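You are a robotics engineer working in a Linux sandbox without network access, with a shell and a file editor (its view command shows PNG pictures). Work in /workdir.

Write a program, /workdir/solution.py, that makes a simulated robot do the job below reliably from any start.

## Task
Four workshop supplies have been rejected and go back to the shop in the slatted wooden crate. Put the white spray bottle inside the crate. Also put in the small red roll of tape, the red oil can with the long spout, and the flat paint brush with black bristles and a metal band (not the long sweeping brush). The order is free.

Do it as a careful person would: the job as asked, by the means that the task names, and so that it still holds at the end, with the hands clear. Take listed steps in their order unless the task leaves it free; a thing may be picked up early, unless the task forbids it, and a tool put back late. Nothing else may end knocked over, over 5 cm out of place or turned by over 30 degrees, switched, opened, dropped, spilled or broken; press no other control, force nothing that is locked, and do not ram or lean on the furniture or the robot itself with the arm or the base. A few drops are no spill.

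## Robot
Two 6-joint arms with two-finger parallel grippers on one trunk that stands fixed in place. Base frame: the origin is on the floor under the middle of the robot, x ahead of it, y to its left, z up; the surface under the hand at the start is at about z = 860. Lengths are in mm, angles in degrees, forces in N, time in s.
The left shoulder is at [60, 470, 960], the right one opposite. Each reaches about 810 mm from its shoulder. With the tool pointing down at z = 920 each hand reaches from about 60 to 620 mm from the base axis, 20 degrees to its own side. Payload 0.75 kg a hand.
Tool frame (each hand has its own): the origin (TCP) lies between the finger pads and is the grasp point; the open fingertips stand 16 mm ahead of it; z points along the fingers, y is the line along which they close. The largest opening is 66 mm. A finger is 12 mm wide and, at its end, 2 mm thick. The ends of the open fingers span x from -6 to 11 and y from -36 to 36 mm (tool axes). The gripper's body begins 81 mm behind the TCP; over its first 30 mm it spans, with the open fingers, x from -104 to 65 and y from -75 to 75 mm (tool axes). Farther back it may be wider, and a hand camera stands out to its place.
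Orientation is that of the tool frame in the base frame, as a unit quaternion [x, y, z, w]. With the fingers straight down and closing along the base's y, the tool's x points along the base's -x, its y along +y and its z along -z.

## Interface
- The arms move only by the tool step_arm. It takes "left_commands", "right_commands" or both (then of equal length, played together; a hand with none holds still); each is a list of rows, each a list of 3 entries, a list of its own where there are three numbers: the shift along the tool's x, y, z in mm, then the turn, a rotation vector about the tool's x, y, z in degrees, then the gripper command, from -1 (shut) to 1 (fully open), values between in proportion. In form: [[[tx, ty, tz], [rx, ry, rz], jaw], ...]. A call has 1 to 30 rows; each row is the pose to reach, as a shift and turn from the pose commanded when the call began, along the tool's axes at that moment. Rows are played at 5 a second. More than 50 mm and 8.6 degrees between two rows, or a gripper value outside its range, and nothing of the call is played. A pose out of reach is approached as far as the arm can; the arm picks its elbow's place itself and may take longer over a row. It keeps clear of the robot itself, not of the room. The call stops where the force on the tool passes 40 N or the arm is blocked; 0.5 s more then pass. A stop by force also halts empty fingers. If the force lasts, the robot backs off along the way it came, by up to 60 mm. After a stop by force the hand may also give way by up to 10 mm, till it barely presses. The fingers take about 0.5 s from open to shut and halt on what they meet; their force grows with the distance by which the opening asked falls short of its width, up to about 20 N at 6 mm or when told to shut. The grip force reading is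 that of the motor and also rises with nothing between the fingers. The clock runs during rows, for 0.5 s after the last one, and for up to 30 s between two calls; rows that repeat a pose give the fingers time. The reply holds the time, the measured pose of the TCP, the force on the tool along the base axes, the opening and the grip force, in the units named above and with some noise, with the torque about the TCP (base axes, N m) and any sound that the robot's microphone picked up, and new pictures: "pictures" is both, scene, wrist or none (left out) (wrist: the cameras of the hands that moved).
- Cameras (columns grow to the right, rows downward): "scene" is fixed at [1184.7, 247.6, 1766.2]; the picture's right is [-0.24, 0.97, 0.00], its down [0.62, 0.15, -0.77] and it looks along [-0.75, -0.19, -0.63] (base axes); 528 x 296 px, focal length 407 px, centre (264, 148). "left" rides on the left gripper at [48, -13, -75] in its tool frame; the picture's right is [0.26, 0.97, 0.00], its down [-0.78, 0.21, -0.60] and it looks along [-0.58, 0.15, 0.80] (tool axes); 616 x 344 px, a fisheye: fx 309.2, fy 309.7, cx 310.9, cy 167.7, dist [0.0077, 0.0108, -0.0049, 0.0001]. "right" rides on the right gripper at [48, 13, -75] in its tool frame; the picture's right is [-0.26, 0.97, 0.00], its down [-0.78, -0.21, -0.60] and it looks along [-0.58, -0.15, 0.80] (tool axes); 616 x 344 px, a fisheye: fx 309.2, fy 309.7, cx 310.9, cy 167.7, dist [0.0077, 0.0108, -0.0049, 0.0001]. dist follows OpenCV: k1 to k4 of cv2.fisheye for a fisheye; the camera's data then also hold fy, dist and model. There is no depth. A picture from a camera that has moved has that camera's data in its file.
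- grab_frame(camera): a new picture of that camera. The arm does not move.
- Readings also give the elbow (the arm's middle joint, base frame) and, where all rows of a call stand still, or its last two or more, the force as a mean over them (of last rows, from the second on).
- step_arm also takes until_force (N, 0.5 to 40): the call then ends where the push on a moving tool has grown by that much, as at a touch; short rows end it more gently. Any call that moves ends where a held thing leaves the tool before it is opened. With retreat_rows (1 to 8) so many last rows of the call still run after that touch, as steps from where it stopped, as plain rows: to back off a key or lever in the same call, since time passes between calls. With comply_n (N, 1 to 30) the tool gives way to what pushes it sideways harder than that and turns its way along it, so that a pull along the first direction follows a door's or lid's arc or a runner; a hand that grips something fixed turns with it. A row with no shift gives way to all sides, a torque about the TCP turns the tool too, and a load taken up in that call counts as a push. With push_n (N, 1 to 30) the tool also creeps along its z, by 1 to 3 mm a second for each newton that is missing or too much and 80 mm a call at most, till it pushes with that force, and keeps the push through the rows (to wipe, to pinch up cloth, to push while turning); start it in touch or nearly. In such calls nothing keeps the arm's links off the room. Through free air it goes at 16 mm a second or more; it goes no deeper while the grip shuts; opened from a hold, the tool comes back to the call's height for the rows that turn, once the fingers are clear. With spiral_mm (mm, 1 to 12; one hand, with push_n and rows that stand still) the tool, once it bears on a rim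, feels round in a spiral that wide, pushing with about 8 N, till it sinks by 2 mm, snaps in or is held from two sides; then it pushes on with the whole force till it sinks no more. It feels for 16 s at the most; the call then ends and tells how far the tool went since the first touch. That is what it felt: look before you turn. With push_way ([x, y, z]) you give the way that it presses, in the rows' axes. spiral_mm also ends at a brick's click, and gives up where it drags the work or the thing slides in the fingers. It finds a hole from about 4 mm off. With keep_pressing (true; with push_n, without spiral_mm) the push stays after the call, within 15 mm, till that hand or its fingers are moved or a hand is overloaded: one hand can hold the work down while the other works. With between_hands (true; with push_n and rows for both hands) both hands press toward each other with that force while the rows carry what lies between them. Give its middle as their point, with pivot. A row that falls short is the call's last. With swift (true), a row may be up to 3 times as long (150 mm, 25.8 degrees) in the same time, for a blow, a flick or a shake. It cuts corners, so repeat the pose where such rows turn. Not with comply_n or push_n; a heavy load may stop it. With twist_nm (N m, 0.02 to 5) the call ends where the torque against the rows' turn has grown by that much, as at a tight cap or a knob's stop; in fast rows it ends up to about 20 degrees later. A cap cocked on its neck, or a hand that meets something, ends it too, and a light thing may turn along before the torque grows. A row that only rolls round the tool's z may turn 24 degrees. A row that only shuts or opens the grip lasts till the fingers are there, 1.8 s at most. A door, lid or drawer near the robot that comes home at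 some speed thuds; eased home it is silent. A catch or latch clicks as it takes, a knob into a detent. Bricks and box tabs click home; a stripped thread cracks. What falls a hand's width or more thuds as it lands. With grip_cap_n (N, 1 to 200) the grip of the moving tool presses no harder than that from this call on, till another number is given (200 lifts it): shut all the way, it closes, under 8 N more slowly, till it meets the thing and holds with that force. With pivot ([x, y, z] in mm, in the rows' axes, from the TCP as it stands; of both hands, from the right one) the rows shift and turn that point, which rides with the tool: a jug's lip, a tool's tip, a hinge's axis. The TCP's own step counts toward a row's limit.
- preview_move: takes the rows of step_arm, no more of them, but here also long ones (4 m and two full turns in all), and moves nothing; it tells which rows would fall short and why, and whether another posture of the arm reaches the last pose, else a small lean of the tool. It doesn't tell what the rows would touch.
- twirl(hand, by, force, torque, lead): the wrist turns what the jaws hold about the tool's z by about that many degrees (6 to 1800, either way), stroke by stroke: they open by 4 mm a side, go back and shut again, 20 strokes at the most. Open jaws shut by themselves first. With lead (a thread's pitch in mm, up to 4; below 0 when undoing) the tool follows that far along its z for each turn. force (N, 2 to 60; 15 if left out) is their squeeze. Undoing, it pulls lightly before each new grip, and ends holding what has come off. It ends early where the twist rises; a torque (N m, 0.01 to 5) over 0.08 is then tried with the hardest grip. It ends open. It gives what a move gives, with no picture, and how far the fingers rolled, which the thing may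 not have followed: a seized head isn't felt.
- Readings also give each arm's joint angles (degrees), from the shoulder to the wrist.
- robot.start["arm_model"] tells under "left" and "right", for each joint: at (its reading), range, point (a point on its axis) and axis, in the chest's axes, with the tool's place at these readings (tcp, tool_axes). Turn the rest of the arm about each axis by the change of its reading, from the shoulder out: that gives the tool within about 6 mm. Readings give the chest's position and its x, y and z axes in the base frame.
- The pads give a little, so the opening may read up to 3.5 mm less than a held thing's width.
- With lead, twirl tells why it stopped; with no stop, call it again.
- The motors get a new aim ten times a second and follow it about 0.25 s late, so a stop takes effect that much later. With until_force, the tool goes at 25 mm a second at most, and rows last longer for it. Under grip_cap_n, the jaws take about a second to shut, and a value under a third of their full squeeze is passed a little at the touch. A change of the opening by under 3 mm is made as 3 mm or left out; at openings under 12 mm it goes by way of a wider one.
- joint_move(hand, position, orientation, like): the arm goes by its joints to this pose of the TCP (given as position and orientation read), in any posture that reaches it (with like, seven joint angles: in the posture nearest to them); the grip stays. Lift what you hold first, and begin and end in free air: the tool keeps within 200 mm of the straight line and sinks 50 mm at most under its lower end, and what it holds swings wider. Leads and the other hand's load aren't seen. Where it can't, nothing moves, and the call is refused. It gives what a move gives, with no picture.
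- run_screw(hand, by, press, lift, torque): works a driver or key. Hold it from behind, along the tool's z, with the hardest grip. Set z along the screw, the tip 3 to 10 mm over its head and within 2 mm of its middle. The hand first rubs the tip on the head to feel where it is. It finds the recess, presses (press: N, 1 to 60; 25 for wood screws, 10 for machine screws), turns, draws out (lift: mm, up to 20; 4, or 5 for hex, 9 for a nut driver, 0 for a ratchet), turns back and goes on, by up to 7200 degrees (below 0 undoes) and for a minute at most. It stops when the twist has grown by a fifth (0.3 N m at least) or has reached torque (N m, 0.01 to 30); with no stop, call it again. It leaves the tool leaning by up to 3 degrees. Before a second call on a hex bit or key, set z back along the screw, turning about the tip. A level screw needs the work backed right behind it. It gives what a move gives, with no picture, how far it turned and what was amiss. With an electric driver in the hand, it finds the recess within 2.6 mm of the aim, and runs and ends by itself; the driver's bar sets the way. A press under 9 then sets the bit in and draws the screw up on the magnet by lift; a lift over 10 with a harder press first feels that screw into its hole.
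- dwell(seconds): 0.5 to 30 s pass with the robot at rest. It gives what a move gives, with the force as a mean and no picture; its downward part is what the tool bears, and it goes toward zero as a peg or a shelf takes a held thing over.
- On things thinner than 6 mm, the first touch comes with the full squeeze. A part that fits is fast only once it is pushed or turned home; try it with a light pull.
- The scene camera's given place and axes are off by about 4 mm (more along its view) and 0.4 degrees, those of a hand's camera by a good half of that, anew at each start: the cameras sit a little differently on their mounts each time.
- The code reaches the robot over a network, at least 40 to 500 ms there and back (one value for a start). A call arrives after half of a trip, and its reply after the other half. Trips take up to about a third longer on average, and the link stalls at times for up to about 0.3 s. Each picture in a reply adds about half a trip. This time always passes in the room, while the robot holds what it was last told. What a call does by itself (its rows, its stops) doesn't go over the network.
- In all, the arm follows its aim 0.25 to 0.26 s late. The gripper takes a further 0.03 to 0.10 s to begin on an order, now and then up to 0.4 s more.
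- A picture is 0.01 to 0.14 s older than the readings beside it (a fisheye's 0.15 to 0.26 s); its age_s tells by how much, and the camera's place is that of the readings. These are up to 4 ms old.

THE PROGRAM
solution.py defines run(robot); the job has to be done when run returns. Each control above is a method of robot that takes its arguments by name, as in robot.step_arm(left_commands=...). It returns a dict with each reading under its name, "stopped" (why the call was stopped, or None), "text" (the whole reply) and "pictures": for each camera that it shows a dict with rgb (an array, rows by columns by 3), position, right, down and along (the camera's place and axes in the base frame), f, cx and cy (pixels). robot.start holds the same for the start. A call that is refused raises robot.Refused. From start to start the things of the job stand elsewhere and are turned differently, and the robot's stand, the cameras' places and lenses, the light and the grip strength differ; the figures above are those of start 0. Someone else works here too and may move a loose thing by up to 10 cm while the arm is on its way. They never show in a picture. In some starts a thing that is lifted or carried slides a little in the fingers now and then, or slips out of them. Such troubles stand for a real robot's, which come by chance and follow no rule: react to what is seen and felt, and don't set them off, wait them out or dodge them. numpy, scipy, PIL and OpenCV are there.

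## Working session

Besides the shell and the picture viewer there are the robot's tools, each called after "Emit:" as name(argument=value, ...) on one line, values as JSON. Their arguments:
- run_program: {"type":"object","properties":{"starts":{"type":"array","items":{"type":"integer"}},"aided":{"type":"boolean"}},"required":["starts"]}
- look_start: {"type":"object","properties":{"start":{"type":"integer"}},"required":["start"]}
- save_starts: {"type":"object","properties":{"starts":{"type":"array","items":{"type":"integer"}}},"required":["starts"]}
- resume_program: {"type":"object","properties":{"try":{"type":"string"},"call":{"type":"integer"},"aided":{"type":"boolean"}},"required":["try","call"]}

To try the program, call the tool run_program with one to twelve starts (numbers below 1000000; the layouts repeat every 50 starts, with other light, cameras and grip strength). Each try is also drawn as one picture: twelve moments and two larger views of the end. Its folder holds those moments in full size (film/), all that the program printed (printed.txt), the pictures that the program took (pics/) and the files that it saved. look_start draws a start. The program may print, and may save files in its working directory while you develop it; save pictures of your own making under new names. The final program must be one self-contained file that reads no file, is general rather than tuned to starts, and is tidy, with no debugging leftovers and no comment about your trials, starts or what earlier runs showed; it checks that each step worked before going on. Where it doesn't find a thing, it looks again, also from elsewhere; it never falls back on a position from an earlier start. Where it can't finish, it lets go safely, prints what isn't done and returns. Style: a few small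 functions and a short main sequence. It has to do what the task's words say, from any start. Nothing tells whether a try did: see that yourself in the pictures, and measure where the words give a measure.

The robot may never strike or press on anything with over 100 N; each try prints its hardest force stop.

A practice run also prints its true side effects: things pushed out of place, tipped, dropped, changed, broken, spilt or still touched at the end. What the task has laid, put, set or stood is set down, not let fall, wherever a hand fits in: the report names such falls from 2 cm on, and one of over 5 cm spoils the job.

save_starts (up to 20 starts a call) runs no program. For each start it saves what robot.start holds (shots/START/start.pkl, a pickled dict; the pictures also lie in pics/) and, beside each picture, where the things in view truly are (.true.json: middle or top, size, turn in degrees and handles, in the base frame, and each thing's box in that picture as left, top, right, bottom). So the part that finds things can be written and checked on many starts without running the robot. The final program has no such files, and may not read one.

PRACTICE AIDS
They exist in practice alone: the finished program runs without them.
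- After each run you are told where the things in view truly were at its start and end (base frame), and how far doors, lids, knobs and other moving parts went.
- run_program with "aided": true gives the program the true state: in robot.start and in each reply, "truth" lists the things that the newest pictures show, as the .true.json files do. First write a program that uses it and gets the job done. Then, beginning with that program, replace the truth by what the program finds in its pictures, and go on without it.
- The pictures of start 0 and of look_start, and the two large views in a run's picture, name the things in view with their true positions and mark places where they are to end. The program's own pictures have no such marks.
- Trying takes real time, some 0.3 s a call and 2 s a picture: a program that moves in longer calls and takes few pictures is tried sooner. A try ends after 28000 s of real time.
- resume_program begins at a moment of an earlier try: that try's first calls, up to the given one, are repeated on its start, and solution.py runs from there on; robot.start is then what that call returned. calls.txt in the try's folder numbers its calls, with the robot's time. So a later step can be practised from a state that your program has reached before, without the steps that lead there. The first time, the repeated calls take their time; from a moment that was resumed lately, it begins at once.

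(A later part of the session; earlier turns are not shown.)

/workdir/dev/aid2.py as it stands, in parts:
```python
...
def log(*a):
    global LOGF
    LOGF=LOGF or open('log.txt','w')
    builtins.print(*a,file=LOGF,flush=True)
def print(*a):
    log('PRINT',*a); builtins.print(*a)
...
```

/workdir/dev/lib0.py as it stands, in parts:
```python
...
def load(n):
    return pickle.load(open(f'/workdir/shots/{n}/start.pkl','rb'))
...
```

```bash
cd /workdir && cat src/35_find.py
```

```text
def placed(spots, height=BENCH):
    """Poses from rows of x, y and yaw."""
    return shift(spots[..., 0], spots[..., 1], height) @ turn("z", spots[..., 2])


def climb(score, spot, spread, rounds=14):
    """Random search about a spot, narrowing as it goes. Gives the best score and its spot."""
    random = np.random.default_rng(0)
    for scale in np.geomspace(1, 0.04, rounds):
        tries = spot + np.r_[np.zeros((1, len(spot))), random.normal(size=(31, len(spot)))] * spread * scale
        scores = score(tries)
        spot = tries[scores.argmax()]
    return scores.max(), spot


def blurred(image, spread):
    return cv2.GaussianBlur(image, (0, 0), spread)


def edge_map(view, blur):
    """The direction of the edge at each pixel, doubled, as a complex number no longer than 1."""
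    image = blurred(np.log(view.rgb + np.float32(12)), 0.7)
    slope = cv2.Sobel(image, -1, 0, 1) - 1j * cv2.Sobel(image, -1, 1, 0)
    edges = (slope ** 2).sum(-1) / ((np.abs(slope) ** 2).sum(-1) + 0.4) * cv2.erode(view.clear, np.ones((7, 7)))
    return gaussian_filter(edges, blur)


def rim_score(views, maps, crates, count):
    """For each pose of the crate: how well the edges of its rim lie along edges in the views."""
    along = np.linspace(-0.88, 0.88, count)[:, None]
    lines = [(x, 0, RIM - BENCH) + along * (0, 150, 0) for x in (-200, -191, 191, 200)]
    lines += [(0, y, RIM - BENCH) + along * (200, 0, 0) for y in (-150, -141, 141, 150)]
    points, total = moved(crates[:, None], np.array(lines)), 0
    for view, edges in zip(views, maps):
        pixels = view.pixels(points)
        heading = np.gradient(pixels @ (1, 1j), axis=-1)
        found = map_coordinates(edges, [pixels[..., 1], pixels[..., 0]], order=1)
        total += (found * heading.conj() / heading).real.mean((1, 2))
    return total


def find_crate(views, points):
    """The crate's pose in the views, with the bench's level from its rim and from those points that lie on the bench."""
    def score(tries, maps, count):
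        crates = shift(z=RIM) @ nudge(tries) @ shift(z=BENCH - RIM)
        heights = moved(inv(crates), low)[..., 2]
        return (rim_score(views, maps, crates, count) + 0.5 * np.mean(1 / (1 + (heights - 1) ** 2 / 9), axis=1)
                - ((tries[:, 2:5] / (6, 0.6, 0.6)) ** 2).sum(1) * 0.02)

    low = points[(np.abs(points[:, 2] - BENCH) < 15) & (points[:, 0] < 650)]
    low = low[::len(low) // 200 + 1]
    soft, sharp = [edge_map(view, 2) for view in views], [edge_map(view, 0) for view in views]
    grid = np.mgrid[270:640:12, -190:170:12, 0:1, 0:1, 0:1, -24:25:4].reshape(6, -1).T.astype(float)
    best = grid[np.argsort(-np.concatenate([score(part, soft, 3) for part in np.array_split(grid, 10)]))[:8]]
    best = [climb(lambda tries: score(tries, sharp, 8), spot, (8, 8, 4, 0.4, 0.4, 1.5))[1] for spot in best]
    spot = max(best, key=lambda spot: score(spot[None], sharp, 30))
    total, spot = climb(lambda tries: score(tries, sharp, 30), spot, (3, 3, 2, 0.3, 0.3, 0.5), 40)
    return total, shift(z=RIM) @ nudge(spot) @ shift(z=BENCH - RIM)


def crate_offset(view, crate):
    """The shift and turn about its middle by which the crate seems displaced in one view, as x, y and yaw."""
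    def score(tries):
        return rim_score([view], edges, crate @ placed(tries, 0), 20)

    edges = [edge_map(view, 0.5)]
    grid = np.mgrid[-112:113:4, -112:113:4, 0:1].reshape(3, -1).T.astype(float)
    crate_offset.info = np.r_[score(grid).max(), score(np.zeros((1, 3)))]  # DEV
    return climb(score, grid[score(grid).argmax()], (3, 3, 1))[1]


def colour_maps(view):
    """For each of COLOURS how well each pixel agrees with it, from -1 to 1. Colours are judged against the wood's."""
    image = blurred(np.float32(view.rgb), 0.7) + 6
    r, g, b = np.moveaxis(image, -1, 0)
    wood = np.median(np.r_[image[(r > 1.14 * g) & (g > 1.14 * b) & (view.clear > 0)], [(140, 106, 74)] * 200], axis=0)
    r, g, b = np.moveaxis(np.log(image / wood), -1, 0)
    tint, cool = r - g + 0.45 * (b - g), b - r
    red, green = (tint - 0.22) / 0.12, (-tint - 0.13) / 0.08
    grey = np.minimum((cool - 0.2 * g - 0.22) / 0.12, -red)
    white = np.min([(cool - 0.17) / 0.1, (g + 0.1) / 0.2, -green], axis=0)
    black = np.minimum((cool - 0.6 * g - 0.45) / 0.2, -red)
    maps = np.clip([red, -red, -red, green, white, np.maximum(white, green), grey, black, 0 * r], -1, 1)
    return (maps * view.clear).astype(np.float16)


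def hidden(crate, eye, points):
    """Which of the points lie behind a wall of the crate, seen from the eye."""
    to_rim = np.clip((RIM - points[..., 2:]) / np.maximum(eye[2] - points[..., 2:], 1), 0, 1)
    inside = depth_inside(crate, np.linspace(points, points + to_rim * (eye - points), 8)) > -4
    return inside.any(0) & ~inside.all(0)


def find_dark(views, crate):
    """Points just above the bench that look grey or black from all sides: small parts, and the floor beyond the edge."""
    grid = np.moveaxis(np.mgrid[130:700:5, -750:750:5, BENCH + 7:BENCH + 60:16], 0, -1)
    votes = voters = 0
    for view in views:
        pixels = np.moveaxis(view.pixels(grid), -1, 0)[::-1]
        grey = np.maximum(view.maps[COLOURS.index("grey")], view.maps[COLOURS.index("black")]).astype(float)
        sees = map_coordinates(view.clear, pixels, order=0) * ~hidden(crate, view.pose[:3, 3], grid)
        votes, voters = votes + sees * map_coordinates(grey, pixels, order=1), voters + sees
    filled = (voters > 2) & (votes > 0.5 * voters)
    wide = cv2.dilate(cv2.erode(np.uint8(filled.any(2)), np.ones((5, 5))), np.ones((11, 11)))
    filled[wide > 0, 1:] = False
    return grid[filled]


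def finer(image):
    return cv2.resize(np.float32(image), None, fx=4, fy=4)


def likeness(views, crate, level):
    """How well the views' patterns agree on a level grid of points, made four times as fine."""
    total = squares = voters = 0
    for view in views:
        pixels = finer(view.pixels(level))
        sees = cv2.remap(view.clear, pixels, None, cv2.INTER_NEAREST) * finer(~hidden(crate, view.pose[:3, 3], level)).round()
        pattern = np.log(cv2.remap(view.rgb, pixels, None, cv2.INTER_LINEAR).sum(-1, np.float32) + 36)
        pattern -= blurred(pattern, 2)
        pattern *= sees / np.sqrt(blurred(pattern ** 2, 2.5) + 4e-4)
        total, squares, voters = total + pattern, squares + pattern ** 2, voters + sees
    return blurred(total ** 2 - squares, 2) / (blurred(voters ** 2 - voters, 2) + 3)


def find_raised(views, crate):
    """Points on top of broad things of any colour: the views agree there, and not on the bench below."""
    levels = np.mgrid[180:740:10, -800:800:10, BENCH - 3:BENCH + 80:4].transpose(3, 1, 2, 0)
    scores = np.array([likeness(views, crate, level) for level in levels])
    tops = np.dstack([finer(levels[0, ..., :2]), levels[scores.argmax(0), 0, 0, 2]])
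    found = (scores.max(0) > np.maximum(scores[:5].max(0) + 0.08, 0.25)) & (depth_inside(crate, tops) < -30)
    _, labels, stats, _ = cv2.connectedComponentsWithStats(np.uint8(found))
    return thinned(tops[(stats[labels, cv2.CC_STAT_AREA] > 200) & (cv2.erode(np.uint8(found), np.ones((4, 4))) > 0)], 5)


def find_clutter(views, crate, bodies):
    """Points of whatever else lies on the bench."""
    points = np.r_[find_dark(views, crate), find_raised(views, crate)]
    beside = cloud(body * (1, 1, 0) for body in bodies).query(points * (1, 1, 0))[0]
    return points[(beside > 16) & (depth_inside(crate, points) < -20)]


class Finder:
    """Finds one thing by drawing its shape into views and comparing the colours."""

    def __init__(self, thing, crate):
        self.thing, self.crate = thing, crate

    def drawn(self, view, pose):
        """The pixels that the thing would cover at this pose: their colours' numbers, rows and columns."""
        corners, eye = moved(pose, self.thing.pieces), view.pose[:3, 3]
        centres, outlines = corners.mean(1), view.pixels(corners)
        low = np.maximum(outlines.min((0, 1)), 0).astype(int)
        size = np.minimum(outlines.max((0, 1)) + 2, view.clear.shape[::-1]).astype(int) - low
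        canvas = np.zeros(np.maximum(size[::-1], 0), np.uint8)
        if canvas.size:
            outlines = np.int32((outlines - low) * 8)
            inks = (self.thing.colours + 1) * ~hidden(self.crate, eye, centres)
            for piece in np.argsort(-np.linalg.norm(centres - eye, axis=1).round(), kind="stable"):
                cv2.fillConvexPoly(canvas, cv2.convexHull(outlines[piece]), int(inks[piece]), shift=3)
        rows, columns = np.nonzero(canvas)
        return canvas[rows, columns] - 1, rows + low[1], columns + low[0]

    def agreement(self, view, pose):
        """In square mm, the area of the thing that agrees with the view less that which doesn't, and all its area in sight."""
        colours, rows, columns = self.drawn(view, pose)
        scale = np.sum((pose @ self.thing.middle - view.pose[:, 3]) ** 2) / view.focal.prod()
        weights = scale * COLOUR_WEIGHTS[colours] * view.clear[rows, columns]
        return max(weights @ view.maps[colours, rows, columns], -0.2 * weights.sum()), weights.sum()

    def fit(self, views, pose):
        return sum(self.agreement(view, pose)[0] for view in views)

    def sightings(self, views, pose):
        """Those of the views that plainly show the thing at this pose."""
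        agreements = [self.agreement(view, pose) for view in views]
        return [view for view, (fit, area) in zip(views, agreements) if fit > max(0.45 * area, 900)]

    def refine(self, views, pose, step):
        def at(v):
            return pose @ shift(v[0], v[1]) @ turn("z", v[2] * (not self.thing.round))

        options = dict(initial_simplex=(np.eye(4, 3) - 0.25) * step, xatol=step / 15, fatol=np.inf, maxfev=70)
        return at(minimize(lambda v: -self.fit(views, at(v)), np.zeros(3), method="Nelder-Mead", options=options).x)

    def blobs(self, view):
        """For each blob of the thing's telling colour: where it lies, and the thing's poses there at every turn."""
        _, _, stats, centres = cv2.connectedComponentsWithStats((view.maps[self.thing.mark] > 0).astype(np.uint8))
        for ray in view.rays(centres[1:][stats[1:, cv2.CC_STAT_AREA] > 20]) @ view.pose[:3, :3].T:
            spot = view.pose[:3, 3] + ray * (BENCH + self.thing.middle[2] - view.pose[2, 3]) / min(ray[2], -0.01)
            spot[2] = FLOOR if depth_inside(self.crate, spot) > 0 else BENCH
            yield spot, shift(*spot) @ turn("z", np.arange(0, 360, 20)) @ shift(*-self.thing.middle[:2])

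    def find(self, views, allowed, guesses=()):
        """The pose that fits the views best with the thing's mark at an allowed place, and the views that show it there."""
        def fit(pose):
            return self.fit(views, pose) if allowed(pose @ self.thing.middle) else -np.inf

        poses = [max(turned, key=lambda pose: self.fit([view], pose))
                 for view in views for spot, turned in self.blobs(view) if allowed(spot)]
        poses = [self.refine(views, pose, 16) for pose in sorted(poses, key=fit)[-3:]]
        poses = [max(pose @ turn("z", np.arange(0, 360, 10)), key=fit) for pose in sorted(poses, key=fit)[-1:]]
        poses = [self.refine(self.sightings(views, pose) or views, pose, 6) for pose in [*guesses, *poses]]
        pose = max(poses, key=fit, default=None)
        return pose, self.sightings(views, pose) if poses and fit(pose) > -np.inf else []
```

```bash
cd /workdir && cat src/40_plan.py src/50_arm.py
```

```text
JOINT_LOW = np.array([-120, -85, 16, -150, 20, -163])
JOINT_HIGH = np.array([120, 75, 158, 150, 121, 163])
WIDEST, STANDOFF, BENT = 66.0, 50.0, 60.0
STIFFNESS = np.array([9, 9, 5, 1.5, 1.5, 0.8]) * 1e-4
INNER_HALVES = np.array([191, 141])
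CRATE_BOXES = np.array([[(195.5, 0, 105), (4.5, 150, 105)], [(0, 145.5, 105), (200, 4.5, 105)],
                        [(179, 129, 105), (12, 12, 105)]])
FINGER_BALLS = np.array([(0, 1, 12, 5), (0, 3, -3, 7), (0, 6, -20, 11), (-11, 8, -38, 10), (11, 8, -38, 10),
                         (-19, 9, -56, 11), (19, 9, -56, 11), (0, 9, -68, 17)], float)
HAND_BALLS = np.array([(x, y, -92, 15) for x in (-8, 8) for y in (-62, -37, -12, 12, 37, 62)]
                      + [(54, 0, -84, 16), (30, 0, -92, 15), (0, 0, -122, 33), (0, 0, -160, 30), (0, 0, -200, 32),
                         (-50, 0, -124, 18), (-84, 0, -116, 30)], float)
FOREARM_BALLS = np.array([(0, 0, z, 30 if 120 < z < 210 else 24) for z in range(0, 300, 18)], float)


Plan = namedtuple("Plan", "cost grip hold spot release info")


def crate_distance(crate, points):
    folded = np.abs((points - crate[:3, 3]) @ crate[:3, :3])
    beyond = np.abs(folded[..., None, :] - CRATE_BOXES[:, 0]) - CRATE_BOXES[:, 1]
    return (np.linalg.norm(np.maximum(beyond, 0), axis=-1) + np.minimum(beyond.max(-1), 0)).min(-1)


def depth_inside(crate, points):
    return (INNER_HALVES - np.abs((points - crate[:3, 3]) @ crate[:3, :2])).min(-1)


def cloud(points):
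    return cKDTree(np.concatenate([np.zeros((1, 3)), *points]))


class Space:
    """What one arm has to keep clear of: the crate, and other bodies given as points."""

    def __init__(self, base, crate, bodies):
        self.base, self.crate, self.tree = base, crate, cloud(bodies)

    def distance(self, points):
        nearest = self.tree.query(points, distance_upper_bound=70)[0]
        return np.minimum(crate_distance(self.crate, points), np.minimum(nearest, 3 * (nearest - 12)))

    def gaps(self, joints, opening):
        """How far each ball of the hand and the forearm is from touching something."""
        finger = FINGER_BALLS + (0, opening / 2, 0, 0)
        hand = np.r_[finger, finger * (1, -1, 1, 1), HAND_BALLS]
        centres = np.concatenate([moved(to_tool(self.base, joints), hand[:, :3]),
                                  moved(to_forearm(self.base, *joints[:, :3].T), FOREARM_BALLS[:, :3])], 1)
        gaps = self.distance(centres) - np.r_[hand[:, 3], FOREARM_BALLS[:, 3]]
        own = np.linalg.norm(centres[:, len(hand):] - centres[:, len(hand) - 1, None], axis=-1) - 35
        return np.c_[gaps, own.min(1)]


def strain(joints):
    """Degrees beyond the comfortable range of each joint."""
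    beyond = np.maximum(joints - JOINT_HIGH, 0) + np.maximum(JOINT_LOW - joints, 0)
    beyond[..., 2] += np.maximum(36 - joints[..., 2], 0) ** 2 / 150
    return beyond


def crowding(gaps):
    return np.exp(-np.clip(gaps, -40, None) / 10)


def hold_of(grip, facing, lean, spin):
    """The tool's pose in the thing's frame, with the pads at the grip's point."""
    x, y, z = grip.point
    return shift(x, 0, z) @ turn("z", spin) @ shift(y=y) @ turn("z", facing) @ turn("y", 180 - lean) @ shift(z=-8)


def plan_with(grip, thing, space, kept, source, then):
    """The hold and the spot that leave the most room at both ends of a carry.

    Without a source only the crate's end counts. Given the next hold, the spot is on the bench, to take hold anew.
    """
    def unpack(v):
        facing, lean, spin, x, y, yaw, drop, tilt = v
        facing = np.take(grip.facings, facing.astype(int))
        if then is None:
            spot = space.crate @ shift(150 * x, 100 * y, FLOOR - BENCH) @ turn("z", 130 * yaw - spin - facing)
        else:
            spot = shift(source[0, 3] + 50 * x - 50, source[1, 3] + 60 * y, BENCH) @ turn("z", 180 * yaw)
        fall = np.maximum(drop, -moved(turn("y", tilt), thing.points)[..., 2].min(-1))
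        return hold_of(grip, facing, lean, spin), spot, spot @ shift(z=fall) @ turn("y", tilt)

    def terms(v):
        hold, spot, release = unpack(v)
        hands = [(release @ hold, grip.width + 20), (shift(z=50) @ release @ hold, WIDEST)]
        for pose in ([] if source is None else [source @ hold]) + ([] if then is None else [spot @ then]):
            hands += [(pose, grip.opening), (pose @ shift(z=-STANDOFF), WIDEST)]
        joints = np.array([to_joints(space.base, pose) for pose, _ in hands])
        gaps = [space.gaps(angles, opening).min(1) for angles, (_, opening) in zip(joints, hands)]
        laid = np.concatenate([moved(spot, thing.points), moved(release, thing.points[::3])], 1)
        inside = depth_inside(space.crate, laid).min(1) * (1 if then is None else -1)
        gaps.append(np.minimum(space.distance(laid).min(1), inside))
        gaps.append(2 * np.maximum(kept.query(laid, distance_upper_bound=40)[0].min(1) - 12, 0))
        aloft = sum(strain(to_joints(space.base, shift(z=210) @ pose)).sum(1) for pose, _ in hands[::2])
        return np.array(gaps), strain(joints).sum((0, 2)) + 0.02 * aloft * thing.upright, np.abs(joints[::2, :, 5]).sum(0), (release - spot)[:, 2, 3]

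    def cost(v):
        gaps, strained, roll, fall = terms(v)
        return (crowding(gaps).sum(0) + 0.2 * strained + 0.01 * fall + 0.0001 * roll
                + thing.upright * 0.0003 * np.abs(v[2]) + grip.penalty)

    bounds = [(0, len(grip.facings) - 0.01), grip.leans, (-grip.spin, grip.spin), (-1, 1), (-1, 1), (-1, 1),
              (0, 0 if thing.upright else 14), (-thing.tilt, thing.tilt)]
    best = differential_evolution(cost, bounds, vectorized=True, updating="deferred", popsize=16, maxiter=60,
                                  recombination=0.95, polish=False, seed=0)
    return Plan(best.fun, grip, *unpack(best.x), (best.x, [a[..., 0] for a in terms(best.x[:, None])]))


def choose(thing, space, kept=(), source=None, then=None):
    return min((plan_with(grip, thing, space, cloud(kept), source, then) for grip in thing.grips), key=lambda plan: plan.cost)


def settle(path, blocks, gradient, top):
    """The step that balances the springs between the knots of a path against the pull on each knot.

    Given the knot where the arm is straightest, shoulder and elbow are made to turn the same way about it:
    turned against each other in a nearly straight arm, their friction reads as a large force.
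    """
    legs = np.diff(np.eye(len(path)), axis=0)
    rest = 0.3 * np.sign(np.arange(len(legs)) + 0.5 - top)[:, None]
    straight = (np.abs(legs) @ path[:, 2:3] < 2 * BENT) * (0, 1, 1, 0, 0, 0) * (top > 0)
    step, tight, stretch = np.zeros_like(path), np.zeros(straight.shape), np.kron(legs, np.eye(6))
    for _ in range(6 if top else 1):
        springs = stretch.T * (STIFFNESS + tight).ravel() @ stretch + block_diag(*blocks)
        pull = legs.T @ (tight * rest - (STIFFNESS + tight) * (legs @ path)) - gradient
        step[1:-1] = np.linalg.solve(springs[6:-6, 6:-6], pull[1:-1].ravel()).reshape(-1, 6)
        tight = np.maximum(tight, straight * (legs @ (path + step) / rest < 1))
    return step


def relax(path, residuals, rounds, sliding, top=0):
    """Gauss-Newton on the inner knots of a joint path. Unless sliding, the knots keep their places along it."""
    probes = np.r_[np.zeros((1, 6)), 0.1 * np.eye(6)]
    for _ in range(rounds):
        values = residuals((path + probes[:, None]).reshape(-1, 6)).reshape(7, len(path), -1)
        slopes = np.moveaxis(values[1:] - values[0], 0, 1) / 0.1
        ahead = np.gradient(path, axis=0) * STIFFNESS
        ahead *= (not sliding) / np.linalg.norm(ahead + 1e-12, axis=1, keepdims=True)
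        blocks = slopes @ np.swapaxes(slopes, 1, 2) + ahead[:, :, None] * ahead[:, None] + 2e-4 * np.eye(6)
        step = settle(path, blocks, (slopes @ values[0][..., None])[..., 0], top)
        path = path + 0.7 * step / np.maximum(1, np.abs(step).max(1, keepdims=True) / 4)
    return path


def resample(points, count, lengths):
    along = np.r_[0, np.cumsum(lengths + 1e-6)]
    return np.array([np.interp(np.linspace(0, along[-1], count), along, column) for column in points.T]).T


def travel(base, path):
    """Length of each leg of a joint path in mm, with a degree of the tool's turn counted as 4 mm."""
    poses = to_tool(base, path)
    legs = inv(poses[:-1]) @ poses[1:]
    return np.hypot(np.linalg.norm(legs[:, :3, 3], axis=1), 4 * np.degrees(Rotation.from_matrix(legs[:, :3, :3]).magnitude()))


def raised(base, pose, height):
    """The posture with the tool so much higher, and just so much nearer that the shoulder turns back."""
    low = to_joints(base, pose)
    nearer = -np.arange(height / 3)
    highs = to_joints(base, shift(nearer * np.cos(np.radians(low[0])), nearer * np.sin(np.radians(low[0])), height) @ pose)
    return highs[np.argmax((highs[:, 1] < low[1] - 0.6) | (highs[:, 2] > BENT))]


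def swaying(thing, tool, hold):
    """Points of a carried thing, half of them as gripped and half as they would hang after turning in the pads."""
    pads = hold[:3, 3] + 8 * hold[:3, 2]
    gripped = tool @ inv(hold) @ shift(*pads)
    droop = np.degrees(np.arctan2(gripped[:, 2, 0], gripped[:, 2, 2])) if thing.upright else max(0, -pads[0] / 7)
    return np.concatenate([moved(gripped, thing.points[::2] - pads),
                           moved(gripped @ turn("y", droop), thing.points[1::2] - pads)], 1)


def arch(space, start, goal, opening, height, thing, hold):
    """A joint path that goes up to this height, over and down, eased away from obstacles, and its narrowest gap."""
    def comfort(joints):
        if not thing:
            return 0.3 * strain(joints)
        tipping = (to_tool(space.base, joints) @ inv(hold))[:, 2, :2]
        return np.c_[0.3 * strain(joints), tipping * ((1.0, 2.0) if thing.upright else (0.5, 0.4))]

    def gaps(joints):
        tool = to_tool(space.base, joints)
        found = [space.gaps(joints, opening), tool[:, 2, 3] - BENCH - 30]
        if thing:
            points = swaying(thing, tool, hold)
            found += [space.distance(points), points[..., 2].min(1) - BENCH - 15]
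        return np.column_stack(found)

    def off_line(joints):
        return np.c_[(to_tool(space.base, joints)[:, :3, 3] - np.tile(line, (7, 1))) * (0.02, 0.02, 0.04), comfort(joints)]

    corners = to_tool(space.base, np.array([start, start, goal, goal]))[:, :3, 3]
    corners[1:3, 2] = np.maximum(corners[1:3, 2], height)
    lengths = np.linalg.norm(np.diff(corners, axis=0), axis=1)
    count = int(8 + lengths.sum() / 30 + np.abs(goal - start).max() / 20)
    line = resample(corners, count, lengths)
    heavy = bool(thing and thing.upright)
    path = relax(np.linspace(start, goal, count), off_line, 25, True)
    path = relax(path, off_line, 12 * heavy, True, path[:, 2].argmin())
    for _ in range(4):
        path = resample(path, count, travel(space.base, path))
        path[1:-1] = (path[:-2] + 2 * path[1:-1] + path[2:]) / 4
        path = relax(path, lambda joints: np.c_[np.sqrt(crowding(gaps(joints))), comfort(joints)], 8, False, heavy * path[:, 2].argmin())
    dense = resample(path, 4 * count, np.ones(count - 1))
    arch.info = dense, gaps(dense), comfort(dense)  # DEV
    return path, gaps(dense).min(), crowding(gaps(dense).min(1)).max() + 0.2 * strain(dense).sum(1).max()


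def route(space, start, goal, opening, height, thing=None, hold=None):
    """The roomiest of several arches between two postures."""
    paths = [arch(space, start, goal, opening, height + extra, thing, hold) for extra in (0, 70, -70)]
    log("gaps", [round(p[1]) for p in paths])  # DEV
    return min(paths, key=lambda path: path[2])[0]


FRICTION = np.array([0.19, 0.3, 0.17, 0.2, 0.25, 0.25])
LONGEST_ROW = 33.0


def lag(path, load):
    """Degrees by which each joint trails its command along a path, through weight and through friction."""
    slopes = np.sin(np.radians(np.cumsum(path[1:, [1, 2, 4]], axis=1))) * (UPPER_ARM, FOREARM, HAND)
    levers = np.cumsum(slopes[:, ::-1], axis=1)[:, ::-1] / 500
    sag = np.zeros_like(path[1:])
    sag[:, [1, 2, 4]] = (levers - levers[:, 2:] * (0.75, 0.7, 0)) * (1.15, 0.8, 0.4) + load * levers * (0.6, 0.4, 1.2)
    return (FRICTION + 0.65 * np.abs(sag)) * np.tanh(np.diff(path, axis=0) / 0.15) - sag


class Mishap(Exception):
    """A step did not work out."""


class Stopped(Mishap):
    """The robot cut a move short."""


class Arm:
    """One arm, moved along joint paths. Its joints are the read ones plus the offsets found by calibration."""

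    def __init__(self, robot, side):
        self.robot, self.side = robot, side
        self.base = self.stand = shift(*SHOULDERS[side])
        self.offsets, self.trim, self.opening, self.load = np.zeros(6), np.zeros(6), WIDEST, 0.0
        self.read(robot.start)
        self.mount, self.seat = inv(self.reading) @ camera_pose(robot.start["pictures"][side]), np.eye(4)
        self.anchor()

    def read(self, reply):
        self.reading = shift(*reply[self.side + "_position"])
        self.reading[:3, :3] = Rotation.from_quat(reply[self.side + "_orientation"]).as_matrix()
        self.width = reply[self.side + "_grip_width"]
        return reply

    @property
    def joints(self):
        return to_joints(self.stand, self.reading) + self.offsets

    @property
    def pose(self):
        return to_tool(self.base, self.joints)

    def camera(self, read_joints):
        return to_tool(self.base, read_joints + self.offsets) @ self.mount @ self.seat

    def look(self):
        self.read(self.robot.dwell(seconds=0.7))
        return View(self.robot.grab_frame(camera=self.side)["pictures"][self.side], self)

    def anchor(self):
        """Makes the present pose the commanded one, which the rows of later calls count from."""
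        self.aim, self.trim = self.reading, np.zeros(6)
        self.read(self.robot.joint_move(hand=self.side, position=self.aim[:3, 3].tolist(),
                                        orientation=Rotation.from_matrix(self.aim[:3, :3]).as_quat().tolist()))

    def play(self, aims):
        for first in range(0, len(aims), 20):
            steps = inv(self.aim) @ aims[first:first + 20]
            turns = Rotation.from_matrix(steps[:, :3, :3]).as_rotvec(degrees=True)
            rows = [[step[:3, 3].tolist(), rotation.tolist(), 2 * self.opening / WIDEST - 1]
                    for step, rotation in zip(steps, turns)]
            reply = self.read(self.robot.step_arm(**{self.side + "_commands": rows}))
            self.aim = self.aim @ steps[-1]
            if reply["stopped"]:
                self.aim = self.reading
                raise Stopped(reply["stopped"])

    def lead(self, path):
        """Plays a path's knots as rows, leading each joint by what friction and weight hold it back."""
        aims = np.r_[[to_joints(self.stand, self.aim)], path[1:] - self.offsets + lag(path, self.load) + self.trim]
        rows = np.ceil(travel(self.base, aims) / LONGEST_ROW + 1e-6)
        self.play(to_tool(self.stand, resample(aims, int(rows.sum()) + 1, rows)[1:]))
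        self.miss = (self.pose - to_tool(self.base, path[-1]))[:3, 3]  # DEV
        self.trim = np.clip(0.8 * self.trim + 0.6 * (path[-1] - self.joints), -1, 1)

    def follow(self, path, pace=25, tries=5):
        """Goes along a joint path from its point nearest to the arm, pace mm a row, and takes it up again after a stop."""
        path = resample(np.array(path), 8 * len(path), np.ones(len(path) - 1))
        lengths = travel(self.base, path)
        path = resample(path, int(lengths.sum() / pace) + 3, lengths)
        for left in reversed(range(tries)):
            try:
                return self.lead(path[np.abs(path[:-1] - self.joints).sum(1).argmin():])
            except Stopped:
                if not left or self.width < 4:
                    raise
                if travel(self.base, np.array([self.joints, path[-1]])) < 16:
                    return

    def slide(self, goal):
        """Moves the tool slowly and straight to a pose, giving up at the first stop."""
        start, share = self.pose, np.linspace(0, 1, 6)[:, None]
        poses = shift(*(start[:3, 3] + share * (goal - start)[:3, 3]).T)
        turned = Rotation.from_matrix(goal[:3, :3] @ start[:3, :3].T).as_rotvec()
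        poses[:, :3, :3] = Rotation.from_rotvec(share * turned).as_matrix() @ start[:3, :3]
        self.follow(to_joints(self.base, poses), 12, 1)

    def grip(self, opening):
        """Opens or shuts the fingers. Where they catch on what lies below, it tries again a little higher."""
        self.opening, aim = opening, self.aim
        for rise in (0, 2, 4):
            with suppress(Stopped):
                return self.play(np.array([shift(z=rise) @ aim] * 3))
        raise Stopped("the fingers are blocked")
```

```bash
cd /workdir && cat src/60_job.py; cat dev/aid2.py
```

```text
VIEWPOINTS = np.array([(0, -5, 68, 0, 117, 0), (37, -4, 68, 0, 116, 82), (6, -25, 72, 18, 104, 118),
                       (13, 24, 34, 0, 118, 105), (-52, 22, 24, 30, 116, 60), (-33, 22, 32, -10, 108, 30),
                       (-60, 12, 44, 10, 105, -30), (-52, 22, 24, -30, 116, -60), (-35, 11, 34, 10, 106, -133),
                       (-20, -4, 51, -30, 114, -111), (-21, -29, 86, -21, 105, -37)], float)
MIRROR = {"left": 1, "right": (-1, 1, 1, -1, 1, -1)}
HOME = VIEWPOINTS[0]
PATIENCE = 9


def tour(arm, viewpoints):
    """Takes a picture from each of these postures, high above the bench, and comes home."""
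    views, arm.opening = [], WIDEST
    for joints in viewpoints:
        arm.follow([arm.joints, joints], 30)
        views.append(arm.look())
    arm.follow([arm.joints, HOME], 30)
    return views


def check_held(arm, thing, grip):
    if not max(4, grip.width - 8) < arm.width < grip.width + 12:
        raise Mishap(f"the {thing.name} is not in the fingers")


class Job:
    """What is known of the bench, and the steps of the job."""

    def __init__(self, robot):
        self.robot, self.things = robot, make_things()
        self.arms = [Arm(robot, side) for side in SHOULDERS]
        self.crate, self.clutter, self.views, self.scene_seat = None, None, [], np.eye(4)
        self.random = np.random.default_rng(0)

    def waiting(self):
        return [thing for thing in self.things if not (thing.packed and thing.seen) and thing.tries < PATIENCE]

    def others(self, thing):
        return [other for other in self.things if other is not thing and other.pose is not None]

    def space(self, arm, without=None):
        return Space(arm.base, self.crate, [self.clutter] + [other.body() for other in self.others(without)])

    def arm_for(self, thing):
        return self.arms[int(thing.pose[1, 3] < self.crate[1, 3])]

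    def scene(self, skew=np.eye(4)):
        view = View(self.robot.grab_frame(camera="scene")["pictures"]["scene"])
        view.pose = skew @ self.scene_seat @ view.pose
        return view

    def go_home(self, arm):
        if self.crate is not None and np.abs(arm.joints - HOME).max() > 5:
            arm.follow(route(self.space(arm), arm.joints, HOME, arm.opening, RIM + 90))

    def survey(self):
        """Looks over the bench with both hands, from other places each time, and finds what is on it."""
        for thing in self.waiting():
            thing.tries += 2 * (not thing.seen and bool(self.views))
        for arm in self.arms:
            self.go_home(arm)
        viewpoints = VIEWPOINTS + self.random.uniform(-1, 1, VIEWPOINTS.shape) * (5, 0, 0, 5, 0, 15) * bool(self.views)
        tours = [tour(arm, viewpoints * MIRROR[arm.side]) for arm in self.arms]
        self.views = sum(tours, [])
        self.align(tours)
        scene = self.scene()
        for thing in sorted(self.things, key=lambda thing: -len(thing.solid)):
            self.locate(thing, self.views, scene, np.inf)
        self.clutter = find_clutter(self.views, self.crate, [thing.body() for thing in self.others(None)])

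    def align(self, tours):
        """Calibrates the arms, and moves their frames and the scene camera's so that all see the crate in one place."""
        crates = []
        for arm, views in zip(self.arms, tours):
            score, crate = find_crate(views, calibrate(arm, views))
            log("S", arm.side, round(score, 2), (arm.stand @ inv(arm.base) @ crate)[:3, 3], arm.offsets)  # DEV
            if score < 1.3:
                raise Mishap("the crate is not plainly in sight")
            crates.append(crate)
        middle = np.mean(crates, axis=0)
        self.crate = placed(np.r_[middle[:2, 3], np.degrees(np.arctan2(middle[1, 0], middle[0, 0]))])
        for arm, crate in zip(self.arms, crates):
            arm.base = self.crate @ inv(crate) @ arm.base
        for view in self.views:
            view.place()
        offset = placed(crate_offset(self.scene(), self.crate), 0)
        self.scene_seat = self.crate @ inv(self.crate @ offset) @ self.scene_seat
        dev_crate(self)  # DEV

    def search(self, thing, views, reach):
        """Looks for a thing within reach of its believed place, passing over patches that belong to the others."""
        marks = [other.pose @ other.middle for other in self.others(thing)]
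        guesses = [] if thing.pose is None else [thing.pose]

        def allowed(spot):
            return (100 < spot[0] < 690 and all(apart(spot, mark) > 42 for mark in marks)
                    and all(apart(spot, guess @ thing.middle) < reach for guess in guesses))

        return Finder(thing, self.crate).find(views, allowed, guesses)

    def locate(self, thing, views, scene, reach):
        """Takes the thing's place from the views, if at least two show it, and notes how far off the scene camera has it."""
        finder = Finder(thing, self.crate)
        pose, sightings = self.search(thing, views + [scene], reach)
        dev_found(self, "locate", thing, views + [scene], pose)  # DEV
        thing.seen = len(sightings) > 1 or thing.seen and thing.packed
        if len(sightings) > 1:
            thing.pose, thing.packed = pose, depth_inside(self.crate, pose[:3, 3]) > 0
            seeming = finder.refine([scene], pose, 8)
            if finder.sightings([scene], seeming):
                thing.skew = shift(*np.clip((pose - seeming)[:3, 3], -20, 20))
                log("skew", thing.skew[:2, 3])  # DEV

    def watch(self, arm, thing):
        """Checks on the way to a thing that it is still there, and takes a flat thing's exact place."""
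        finder, views = Finder(thing, self.crate), [arm.look(), self.scene(thing.skew)]
        pose, sightings = self.search(thing, views, 150)
        dev_found(self, "watch", thing, views, pose)  # DEV
        fit, area = finder.agreement(views[0], thing.pose)
        if sightings and apart(pose[:3, 3], thing.pose[:3, 3]) > 12 and finder.fit(views, thing.pose) < 0.6 * finder.fit(views, pose):
            thing.pose = pose
            raise Mishap(f"the {thing.name} has been moved")
        if not sightings and area > 1500 and fit < 0:
            raise Mishap(f"the {thing.name} is gone from its place")
        if not thing.upright and fit > max(0.3 * area, 800):
            thing.pose = finder.refine(views[:1], thing.pose, 6)

    def watch_crate(self):
        offset = crate_offset(self.scene(), self.crate)
        log("C", offset, crate_offset.info.round(2).tolist())  # DEV
        if np.hypot(*offset[:2]) > 20:
            for thing in self.things:
                thing.seen = False
            raise Mishap("the crate has been moved")

    def plan(self, arm, thing):
        """Plans a carry into the crate that leaves room for the tall things, or first one that turns the thing on the bench."""
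        kept, packed = [], [other.body() for other in self.others(thing) if other.packed]
        for other in self.others(thing):
            if other.upright and not other.packed:
                kept.append(moved(choose(other, Space(self.arm_for(other).base, self.crate, packed), kept).spot, other.solid))
        space = self.space(arm, thing)
        plan = choose(thing, space, kept, thing.pose)
        dev_plan("direct", thing, plan)  # DEV
        if plan.cost > 1.4 and thing.tries < PATIENCE - 3:
            ideal = choose(thing, space, kept)
            dev_plan("ideal", thing, ideal)  # DEV
            if ideal.cost < plan.cost - 0.5:
                turning = choose(thing, space, (), thing.pose, ideal.hold)
                dev_plan("turning", thing, turning)  # DEV
                plan = min(plan, turning, key=lambda each: each.cost)
        if plan.cost > 20:
            raise Mishap(f"there is no room to take the {thing.name} to the crate")
        return plan

    def take(self, arm, thing, plan):
        """Goes to the thing, looking twice on the way, and grips it. Gives the hold that it has got."""
        goal = to_joints(arm.base, thing.pose @ plan.hold @ shift(z=-STANDOFF))
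        path = route(self.space(arm), arm.joints, goal, WIDEST, RIM + 90)
        halt = np.searchsorted(np.cumsum(travel(arm.base, path)), travel(arm.base, path).sum() - 110)
        for part in (path[:halt + 1], path[halt:]):
            if len(part) > 1:
                arm.follow(part)
                self.watch(arm, thing)
        arm.opening = plan.grip.opening
        arm.slide(thing.pose @ plan.hold @ shift(z=-15))
        arm.slide(thing.pose @ plan.hold)
        log("M at", arm.miss)  # DEV
        arm.grip(0)
        check_held(arm, thing, plan.grip)
        arm.load = float(thing.upright)
        return inv(thing.pose) @ arm.pose

    def bring(self, arm, thing, plan, hold):
        """Lifts the held thing, carries it over and lowers it onto its spot. Where the way is blocked, it puts it back."""
        start, goal = arm.joints, to_joints(arm.base, plan.release @ hold)
        path = route(self.space(arm, thing), raised(arm.base, arm.pose, 40), raised(arm.base, plan.release @ hold, 25),
                     plan.grip.width, RIM + plan.grip.point[2] + 45, thing, hold)
        top = path[1:-1, 2].argmin() + 1
        try:
            for leg, pace in (([start, path[0]], 12), (path[:top + 1], 25), (path[top:], 25), ([path[-1], goal], 12)):
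                arm.follow(leg, pace)
                log("M leg", arm.miss, arm.joints[1:3])  # DEV
                check_held(arm, thing, plan.grip)
        except Stopped:
            check_held(arm, thing, plan.grip)
            arm.follow([*path[::-1], start], 15, 12)
            raise
        thing.pose, thing.packed = plan.spot, depth_inside(self.crate, plan.spot[:3, 3]) > 0

    def withdraw(self, arm, thing, grip):
        """Lets go, backs out and looks where the thing is now, from the postures that show its place best."""
        arm.load = 0.0
        arm.grip(max(arm.opening, min(grip.width + 20, WIDEST)))
        arm.follow([arm.joints, raised(arm.base, arm.pose, 45)], 12)
        arm.grip(WIDEST)
        views = [arm.look()]
        self.go_home(arm)
        known = [view for view in self.views if view.arm is arm]
        best = sorted(known, key=lambda view: Finder(thing, self.crate).agreement(view, thing.pose)[1])[-3:]
        views += tour(arm, [view.joints + arm.offsets for view in known if view in best])
        self.locate(thing, views, self.scene(), 150)

    def carry(self, thing):
        thing.tries, thing.seen = thing.tries + 1, False
        arm = self.arm_for(thing)
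        plan = self.plan(arm, thing)
        try:
            hold = self.take(arm, thing, plan)
            self.watch_crate()
            self.bring(arm, thing, plan, hold)
        finally:
            self.withdraw(arm, thing, plan.grip)


def run(robot):
    job = Job(robot)
    while job.waiting():
        try:
            if all(thing.seen for thing in job.waiting()):
                job.carry(job.waiting()[0])
            else:
                job.survey()
        except (Mishap, robot.Refused) as trouble:
            print("Setback:", trouble)
    for arm in job.arms:
        with suppress(Mishap, robot.Refused):
            job.go_home(arm)
    for thing in job.things:
        state = "in the crate" if thing.seen else "set down in the crate, but could not be seen there"
        print(f"The {thing.name} is {state if thing.packed else 'NOT in the crate'}.")


import pickle, time, builtins
np.set_printoptions(precision=1, suppress=True, linewidth=220)
NAMES={'roll of tape':('insulating tape',0),'paint brush':('paint brush',0),'oil can':('oil can',28),'spray bottle':('spray bottle',3.5)}
LOGF=None
def log(*a):
    global LOGF
    LOGF=LOGF or open('log.txt','w')
    builtins.print(*a,file=LOGF,flush=True)
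def print(*a):
    log('PRINT',*a); builtins.print(*a)
class Spy:
    def __init__(s,robot):
        s.r=robot; s.start=robot.start; s.Refused=robot.Refused; s.T={}; s.L=[]; s.note(robot.start); s.t=0
    def note(s,r):
        for t in r.get('truth') or []:
            o=s.T.get(t['name'])
            if t['name'] in [v[0] for v in NAMES.values()]+['wooden crate'] and (not o or np.abs(np.subtract(t['centre'],o['centre'])).max()>2):
                log('T',t['name'],t['centre'],t['yaw'],t.get('tilt'),t['foot_top_z'])
            s.T[t['name']]=t
    def __getattr__(s,name):
        def call(**kw):
            r=getattr(s.r,name)(**kw); s.L.append((name,kw,r))
            side=kw.get('hand') or ('left' if 'left_commands' in kw else 'right')
            if name=='dwell': pass
            elif side+'_position' in r:
                log('   #%d'%len(s.L),name,side,len(kw.get(side+'_commands',[])),'t',r['time'],'p',np.array(r[side+'_position']),'f',np.array(r[side+'_force']),'w',r[side+'_grip_width'],r[side+'_finger_force'],r['stopped'] or '',[l for l in r['text'].split('\n') if 'sound' in l or 'heard' in l] or '')
            else: log('   #%d'%len(s.L),name,kw)
            s.note(r)
            return r
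        return call
    def save(s): pickle.dump((s.start,s.L),open('log.pkl','wb'))
def true_pose(T,name):
    k,dx=NAMES[name]; t=T[k]; return shift(*t['centre'][:2],t['foot_top_z'][0])@turn('z',t['yaw'])@shift(dx)
def true_crate(T):
    t=T['wooden crate']; return shift(*t['centre'][:2],860)@turn('z',(t['yaw']+90)%180-90)
def yaw(P): return np.degrees(np.arctan2(P[1,0],P[0,0]))
def wrap(a): return (a+180)%360-180
def dev_crate(job):
    log('CRATE',job.crate[:2,3],'%.1f'%yaw(job.crate),'scene',(job.scene_seat@job.crate-job.crate)[:2,3],crate_offset.info.round(2).tolist(),'cpu %.0f'%time.process_time())
def dev_found(job,tag,thing,views,pose):
    if pose is None: return log('F',tag,thing.name,None)
    T=job.robot.T; e=''
    if NAMES[thing.name][0] in T and 'wooden crate' in T:
        G=job.crate@inv(true_crate(T))@true_pose(T,thing.name); e='err %s %.0f'%((pose-G)[:2,3],wrap(yaw(pose)-yaw(G)))
    F=Finder(thing,job.crate); A=[F.agreement(v,pose) for v in views]
    log('F',tag,thing.name,pose[:3,3],'%.0f'%yaw(pose),e,'' if thing.pose is None else 'd %s'%(pose-thing.pose)[:2,3],'seen',len(F.sightings(views,pose)),'' if thing.pose is None or tag!='watch' else 'rel %.2f'%(F.fit(views,thing.pose)/(F.fit(views,pose)+1e-9)),
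        ' '.join('%.2f/%d'%(f/a,a/100) if a>200 else '-' for f,a in (A if len(A)<5 else sorted(A,key=lambda x:-x[0])[:6])))
def dev_plan(tag,t,p):
    x,(g,s,r,f)=p.info
    log('P',tag,t.name,t.grips.index(p.grip),'cost %.2f'%p.cost,'gaps',g.round(),'strain %.0f'%s,x,'spot',p.spot[:2,3],'%.0f'%yaw(p.spot))
real_run=run
def run(robot):
    robot=Spy(robot)
    try: real_run(robot)
    except Exception as e:
        import traceback; log(traceback.format_exc()); print('crash',e)
    finally: log('cpu %.0f'%time.process_time()); robot.save()
```

```bash
cd /workdir && ls runs/013_start12 runs/013_start22 && tail -5 runs/013_start12/printed.txt && cat dev/replay.py dev/cs.py dev/plan8.py && python - <<'E'
import pickle
for r in ('013_start12','013_start22'):
    s,L=pickle.load(open(f'runs/{r}/log.pkl','rb'))
    T={}
    for n,kw,rep in L:
        for t in rep.get('truth') or []: T[t['name']]=t
    for k in ('oil can','spray bottle'): print(r,T[k])
    print([ (i+1,rep['stopped']) for i,(n,kw,rep) in enumerate(L) if rep.get('stopped')][:14])
E
```

```text
runs/013_start12:
calls.txt
cases.pkl
film
film.png
log.pkl
log.txt
pics
printed.txt
solution.py

runs/013_start22:
calls.txt
cases.pkl
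film
film.png
log.pkl
log.txt
pics
printed.txt
solution.py
Setback: the spray bottle is not in the fingers
The paint brush is in the crate.
The roll of tape is in the crate.
The oil can is in the crate.
The spray bottle is NOT in the crate.
"""replay.py RUN... : replays the logged calls through the run's own program and saves every finder case"""
import sys,os,pickle,copy,numpy as np
for d in sys.argv[1:]:
    d=os.path.abspath(d)
    if os.path.exists(d+'/cases.pkl'): continue
    src=[f for f in (d+'/solution.py',d+'/sol.py') if os.path.exists(f)][0]
    G={}; exec(compile(open(src).read(),src,'exec'),G); start,L=pickle.load(open(d+'/log.pkl','rb'))
    class Fake:
        Refused=type('Refused',(Exception,),{}); i=0
        def __getattr__(s,name):
            def call(**kw):
                n,k,r=L[s.i]; assert n==name,(s.i,n,name); s.i+=1; return r
            return call
    f=Fake(); f.start=start; cases=[]; V={}
    def pack(v):
        return V.setdefault((id(v),v.pose.tobytes()),dict(rgb=v.rgb,pose=v.pose.copy(),focal=v.focal,centre=v.centre,angles=v.angles,radii=v.radii,clear=v.clear,cam=v.arm.side if v.arm else 'scene',_v=v))
    def found(job,tag,thing,views,pose):
        T=job.robot.T; tr={n:job.crate@G['inv'](G['true_crate'](T))@G['true_pose'](T,n) for n,(k,_) in G['NAMES'].items() if k in T}
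        cases.append(dict(tag=tag,name=thing.name,views=[pack(v) for v in views],believed=thing.pose,found=pose,true=tr,tilt={n:T[k].get('tilt',0) for n,(k,_) in G['NAMES'].items() if k in T},crate=job.crate,call=f.i))
    G['dev_found']=found; G['log']=lambda *a:None; G['print']=lambda *a:None
    try: G['real_run'](G['Spy'](f))
    except Exception as e: print(d,'replay ended',repr(e))
    for v in V.values(): v.pop('_v')
    pickle.dump(cases,open(d+'/cases.pkl','wb')); print(d,len(cases))
from vis0 import *
def mkview(d):
    v=View.__new__(View); v.__dict__.update(d); v.arm=None if d['cam']=='scene' else True; return v
def cases(d):
    C=pickle.load(open(d+'/cases.pkl','rb')); M={}
    for c in C: c['views']=[M.setdefault(id(v),mkview(v)) for v in c['views']]
    return C
TH={t.name:t for t in make_things()}
def crop(F,v,P,size=200,line=True):
    c,r,k=F.drawn(v,P)
    if len(r)<20: return None
    h=max(np.ptp(r),np.ptp(k))/2+8; m=np.array([k.min()+k.max(),r.min()+r.max()])/2; s=size/2/h
    A=np.array([[s,0,size/2-s*m[0]],[0,s,size/2-s*m[1]]]); im=cv2.warpAffine(v.rgb,A,(size,size),flags=cv2.INTER_CUBIC)
    L=np.zeros(v.rgb.shape[:2],np.uint8); L[r,k]=c+1; L=cv2.warpAffine(L,A,(size,size),flags=cv2.INTER_NEAREST)
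    if line: im[cv2.morphologyEx(L,cv2.MORPH_GRADIENT,np.ones((2,2)))>0]=(0,255,255)
    f,a=F.agreement(v,P); cv2.putText(im,'%.2f/%d'%(f/max(a,1),a/100),(2,12),0,.45,(255,255,0),1); return im
from vis0 import *
import vis0,types
exec(open('/workdir/src/60_job.py').read(),vis0.__dict__)
vis0.dev_plan=lambda *a:None; vis0.log=lambda *a:None
Job=vis0.Job; HOME=vis0.HOME
P=[0.816,2.335,0.074,-2.097,0.995,-0.745,-2.591,-0.266]
def force(path,w):
    q=(path[1:]+path[:-1])/2; dq=np.diff(path,axis=0); w=[0,P[0],P[1]][w]
    tcp=to_tool(np.eye(4),q)[:,:3,3]; Ls=(tcp[:,0]*np.cos(np.radians(q[:,0]))+tcp[:,1]*np.sin(np.radians(q[:,0])))/1000; Le=Ls-.306*np.sin(np.radians(q[:,1]))
    s=.303*np.sin(np.radians(q[:,2]/2)); g=s/(s**6+P[2]**6)**(1/3); sg=np.tanh(dq/.15)
    te=w*Le+sg[:,2]*(P[3]+P[4]*Le+P[7]*w*Le); ts=w*Ls+sg[:,1]*(P[5]+P[6]*Ls+P[7]*w*Ls)
    return -g*(te-ts/2)
def rows(base,path,pace=25):
    path=resample(path,8*len(path),np.ones(len(path)-1)); l=travel(base,path); return resample(path,int(l.sum()/pace)+3,l)
def mkjob(n):
    T=lib0.truth(n); j=Job.__new__(Job); j.things=make_things(); j.crate=true_crate(T); j.clutter=np.zeros((0,3))
    j.arms=[types.SimpleNamespace(base=shift(*v),side=k) for k,v in SHOULDERS.items()]
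    for t in j.things: t.pose=true_pose(T,t.name)
    return j
def sweep(n):
    j=mkjob(n); out=[]
    for t in j.things:
        for k in range(3):
            a=j.arm_for(t); t.tries+=1; p=j.plan(a,t); out.append((n,t.name,a.base,j.crate,[o.body() for o in j.others(t)],t.pose,p._replace(grip=tuple(p.grip))))
            t.pose=p.spot; t.packed=depth_inside(j.crate,p.spot[:3,3])>0
            if t.packed: break
    return [o[:-1]+(tuple(o[-1]),) for o in out]
if __name__=='__main__':
    for n in map(int,sys.argv[2:]):
        t0=time.time(); R=sweep(n); pickle.dump(R,open('/tmp/sweep_%s_%d.pkl'%(sys.argv[1],n),'wb')); s=''
        for _,name,base,crate,bodies,src,p in R:
            p=Plan(*p); g=p.info[1][0]; e=[to_joints(base,x@p.hold)[2] for x in (src,p.release,shift(z=235)@p.release)]
            s+=' | %s %.1f %s'%(name[-3:],p.cost-np.exp(-g[-1]/10),np.r_[g[:-2].min(),g[-2]].round().astype(int))
            if name[-3:] in ('can','tle'): s+=' L%.0f e%s'%(p.info[0][1],np.round(e).astype(int))
        print('%2d'%n,crate[:2,3],s,'%.0fs'%(time.time()-t0),flush=True)
013_start12 {'name': 'oil can', 'centre': [583.0, 66.0, 965.0], 'size': [186.0, 78.0, 186.0], 'yaw': 174.0, 'tilt': 0, 'foot_top_z': [872.0, 1058.0], 'handles': [[492.0, 76.0, 932.0]]}
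013_start12 {'name': 'spray bottle', 'centre': [357.0, -415.0, 887.0], 'size': [111.0, 58.0, 270.0], 'yaw': -179.0, 'tilt': 91, 'foot_top_z': [855.0, 920.0]}
[(226, 'stopped in row 19 (right hand): the held thing left the tool; the commanded pose is now the measured one')]
013_start22 {'name': 'oil can', 'centre': [271.0, 141.0, 869.0], 'size': [186.0, 78.0, 186.0], 'yaw': -78.0, 'tilt': 91, 'foot_top_z': [770.0, 968.0], 'handles': [[305.0, 137.0, 960.0]]}
013_start22 {'name': 'spray bottle', 'centre': [401.0, 27.0, 1007.0], 'size': [111.0, 58.0, 270.0], 'yaw': -133.0, 'tilt': 0, 'foot_top_z': [872.0, 1142.0]}
[(109, 'stopped in row 4 (left hand): the force on the tool passed its limit at 41 N (the readings are from after the stop); the commanded pose is now the measured one'), (138, 'stopped in row 5 (left hand): the force on the tool passed its limit at 40 N (the readings are from after the stop); the commanded pose is now the measured one'), (167, 'stopped in row 5 (left hand): the force on the tool passed its limit at 42 N (the readings are from after the stop); the commanded pose is now the measured one'), (196, 'stopped in row 5 (left hand): the force on the tool passed its limit at 42 N (the readings are from after the stop); the commanded pose is now the measured one'), (225, 'stopped in row 5 (left hand): the force on the tool passed its limit at 41 N (the readings are from after the stop); the commanded pose is now the measured one'), (254, 'stopped in row 5 (left hand): the force on the tool passed its limit at 42 N (the readings are from after the stop); the commanded pose is now the measured one'), (283, 'stopped in row 5 (left hand): the force on the tool passed its limit at 41 N (the readings are from after the stop); the commanded pose is now the measured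 one'), (312, 'stopped in row 5 (left hand): the force on the tool passed its limit at 40 N (the readings are from after the stop); the commanded pose is now the measured one'), (381, 'stopped in row 20 (left hand): the held thing left the tool; the commanded pose is now the measured one'), (620, 'stopped in row 5 (right hand): the held thing left the tool; the commanded pose is now the measured one')]
```

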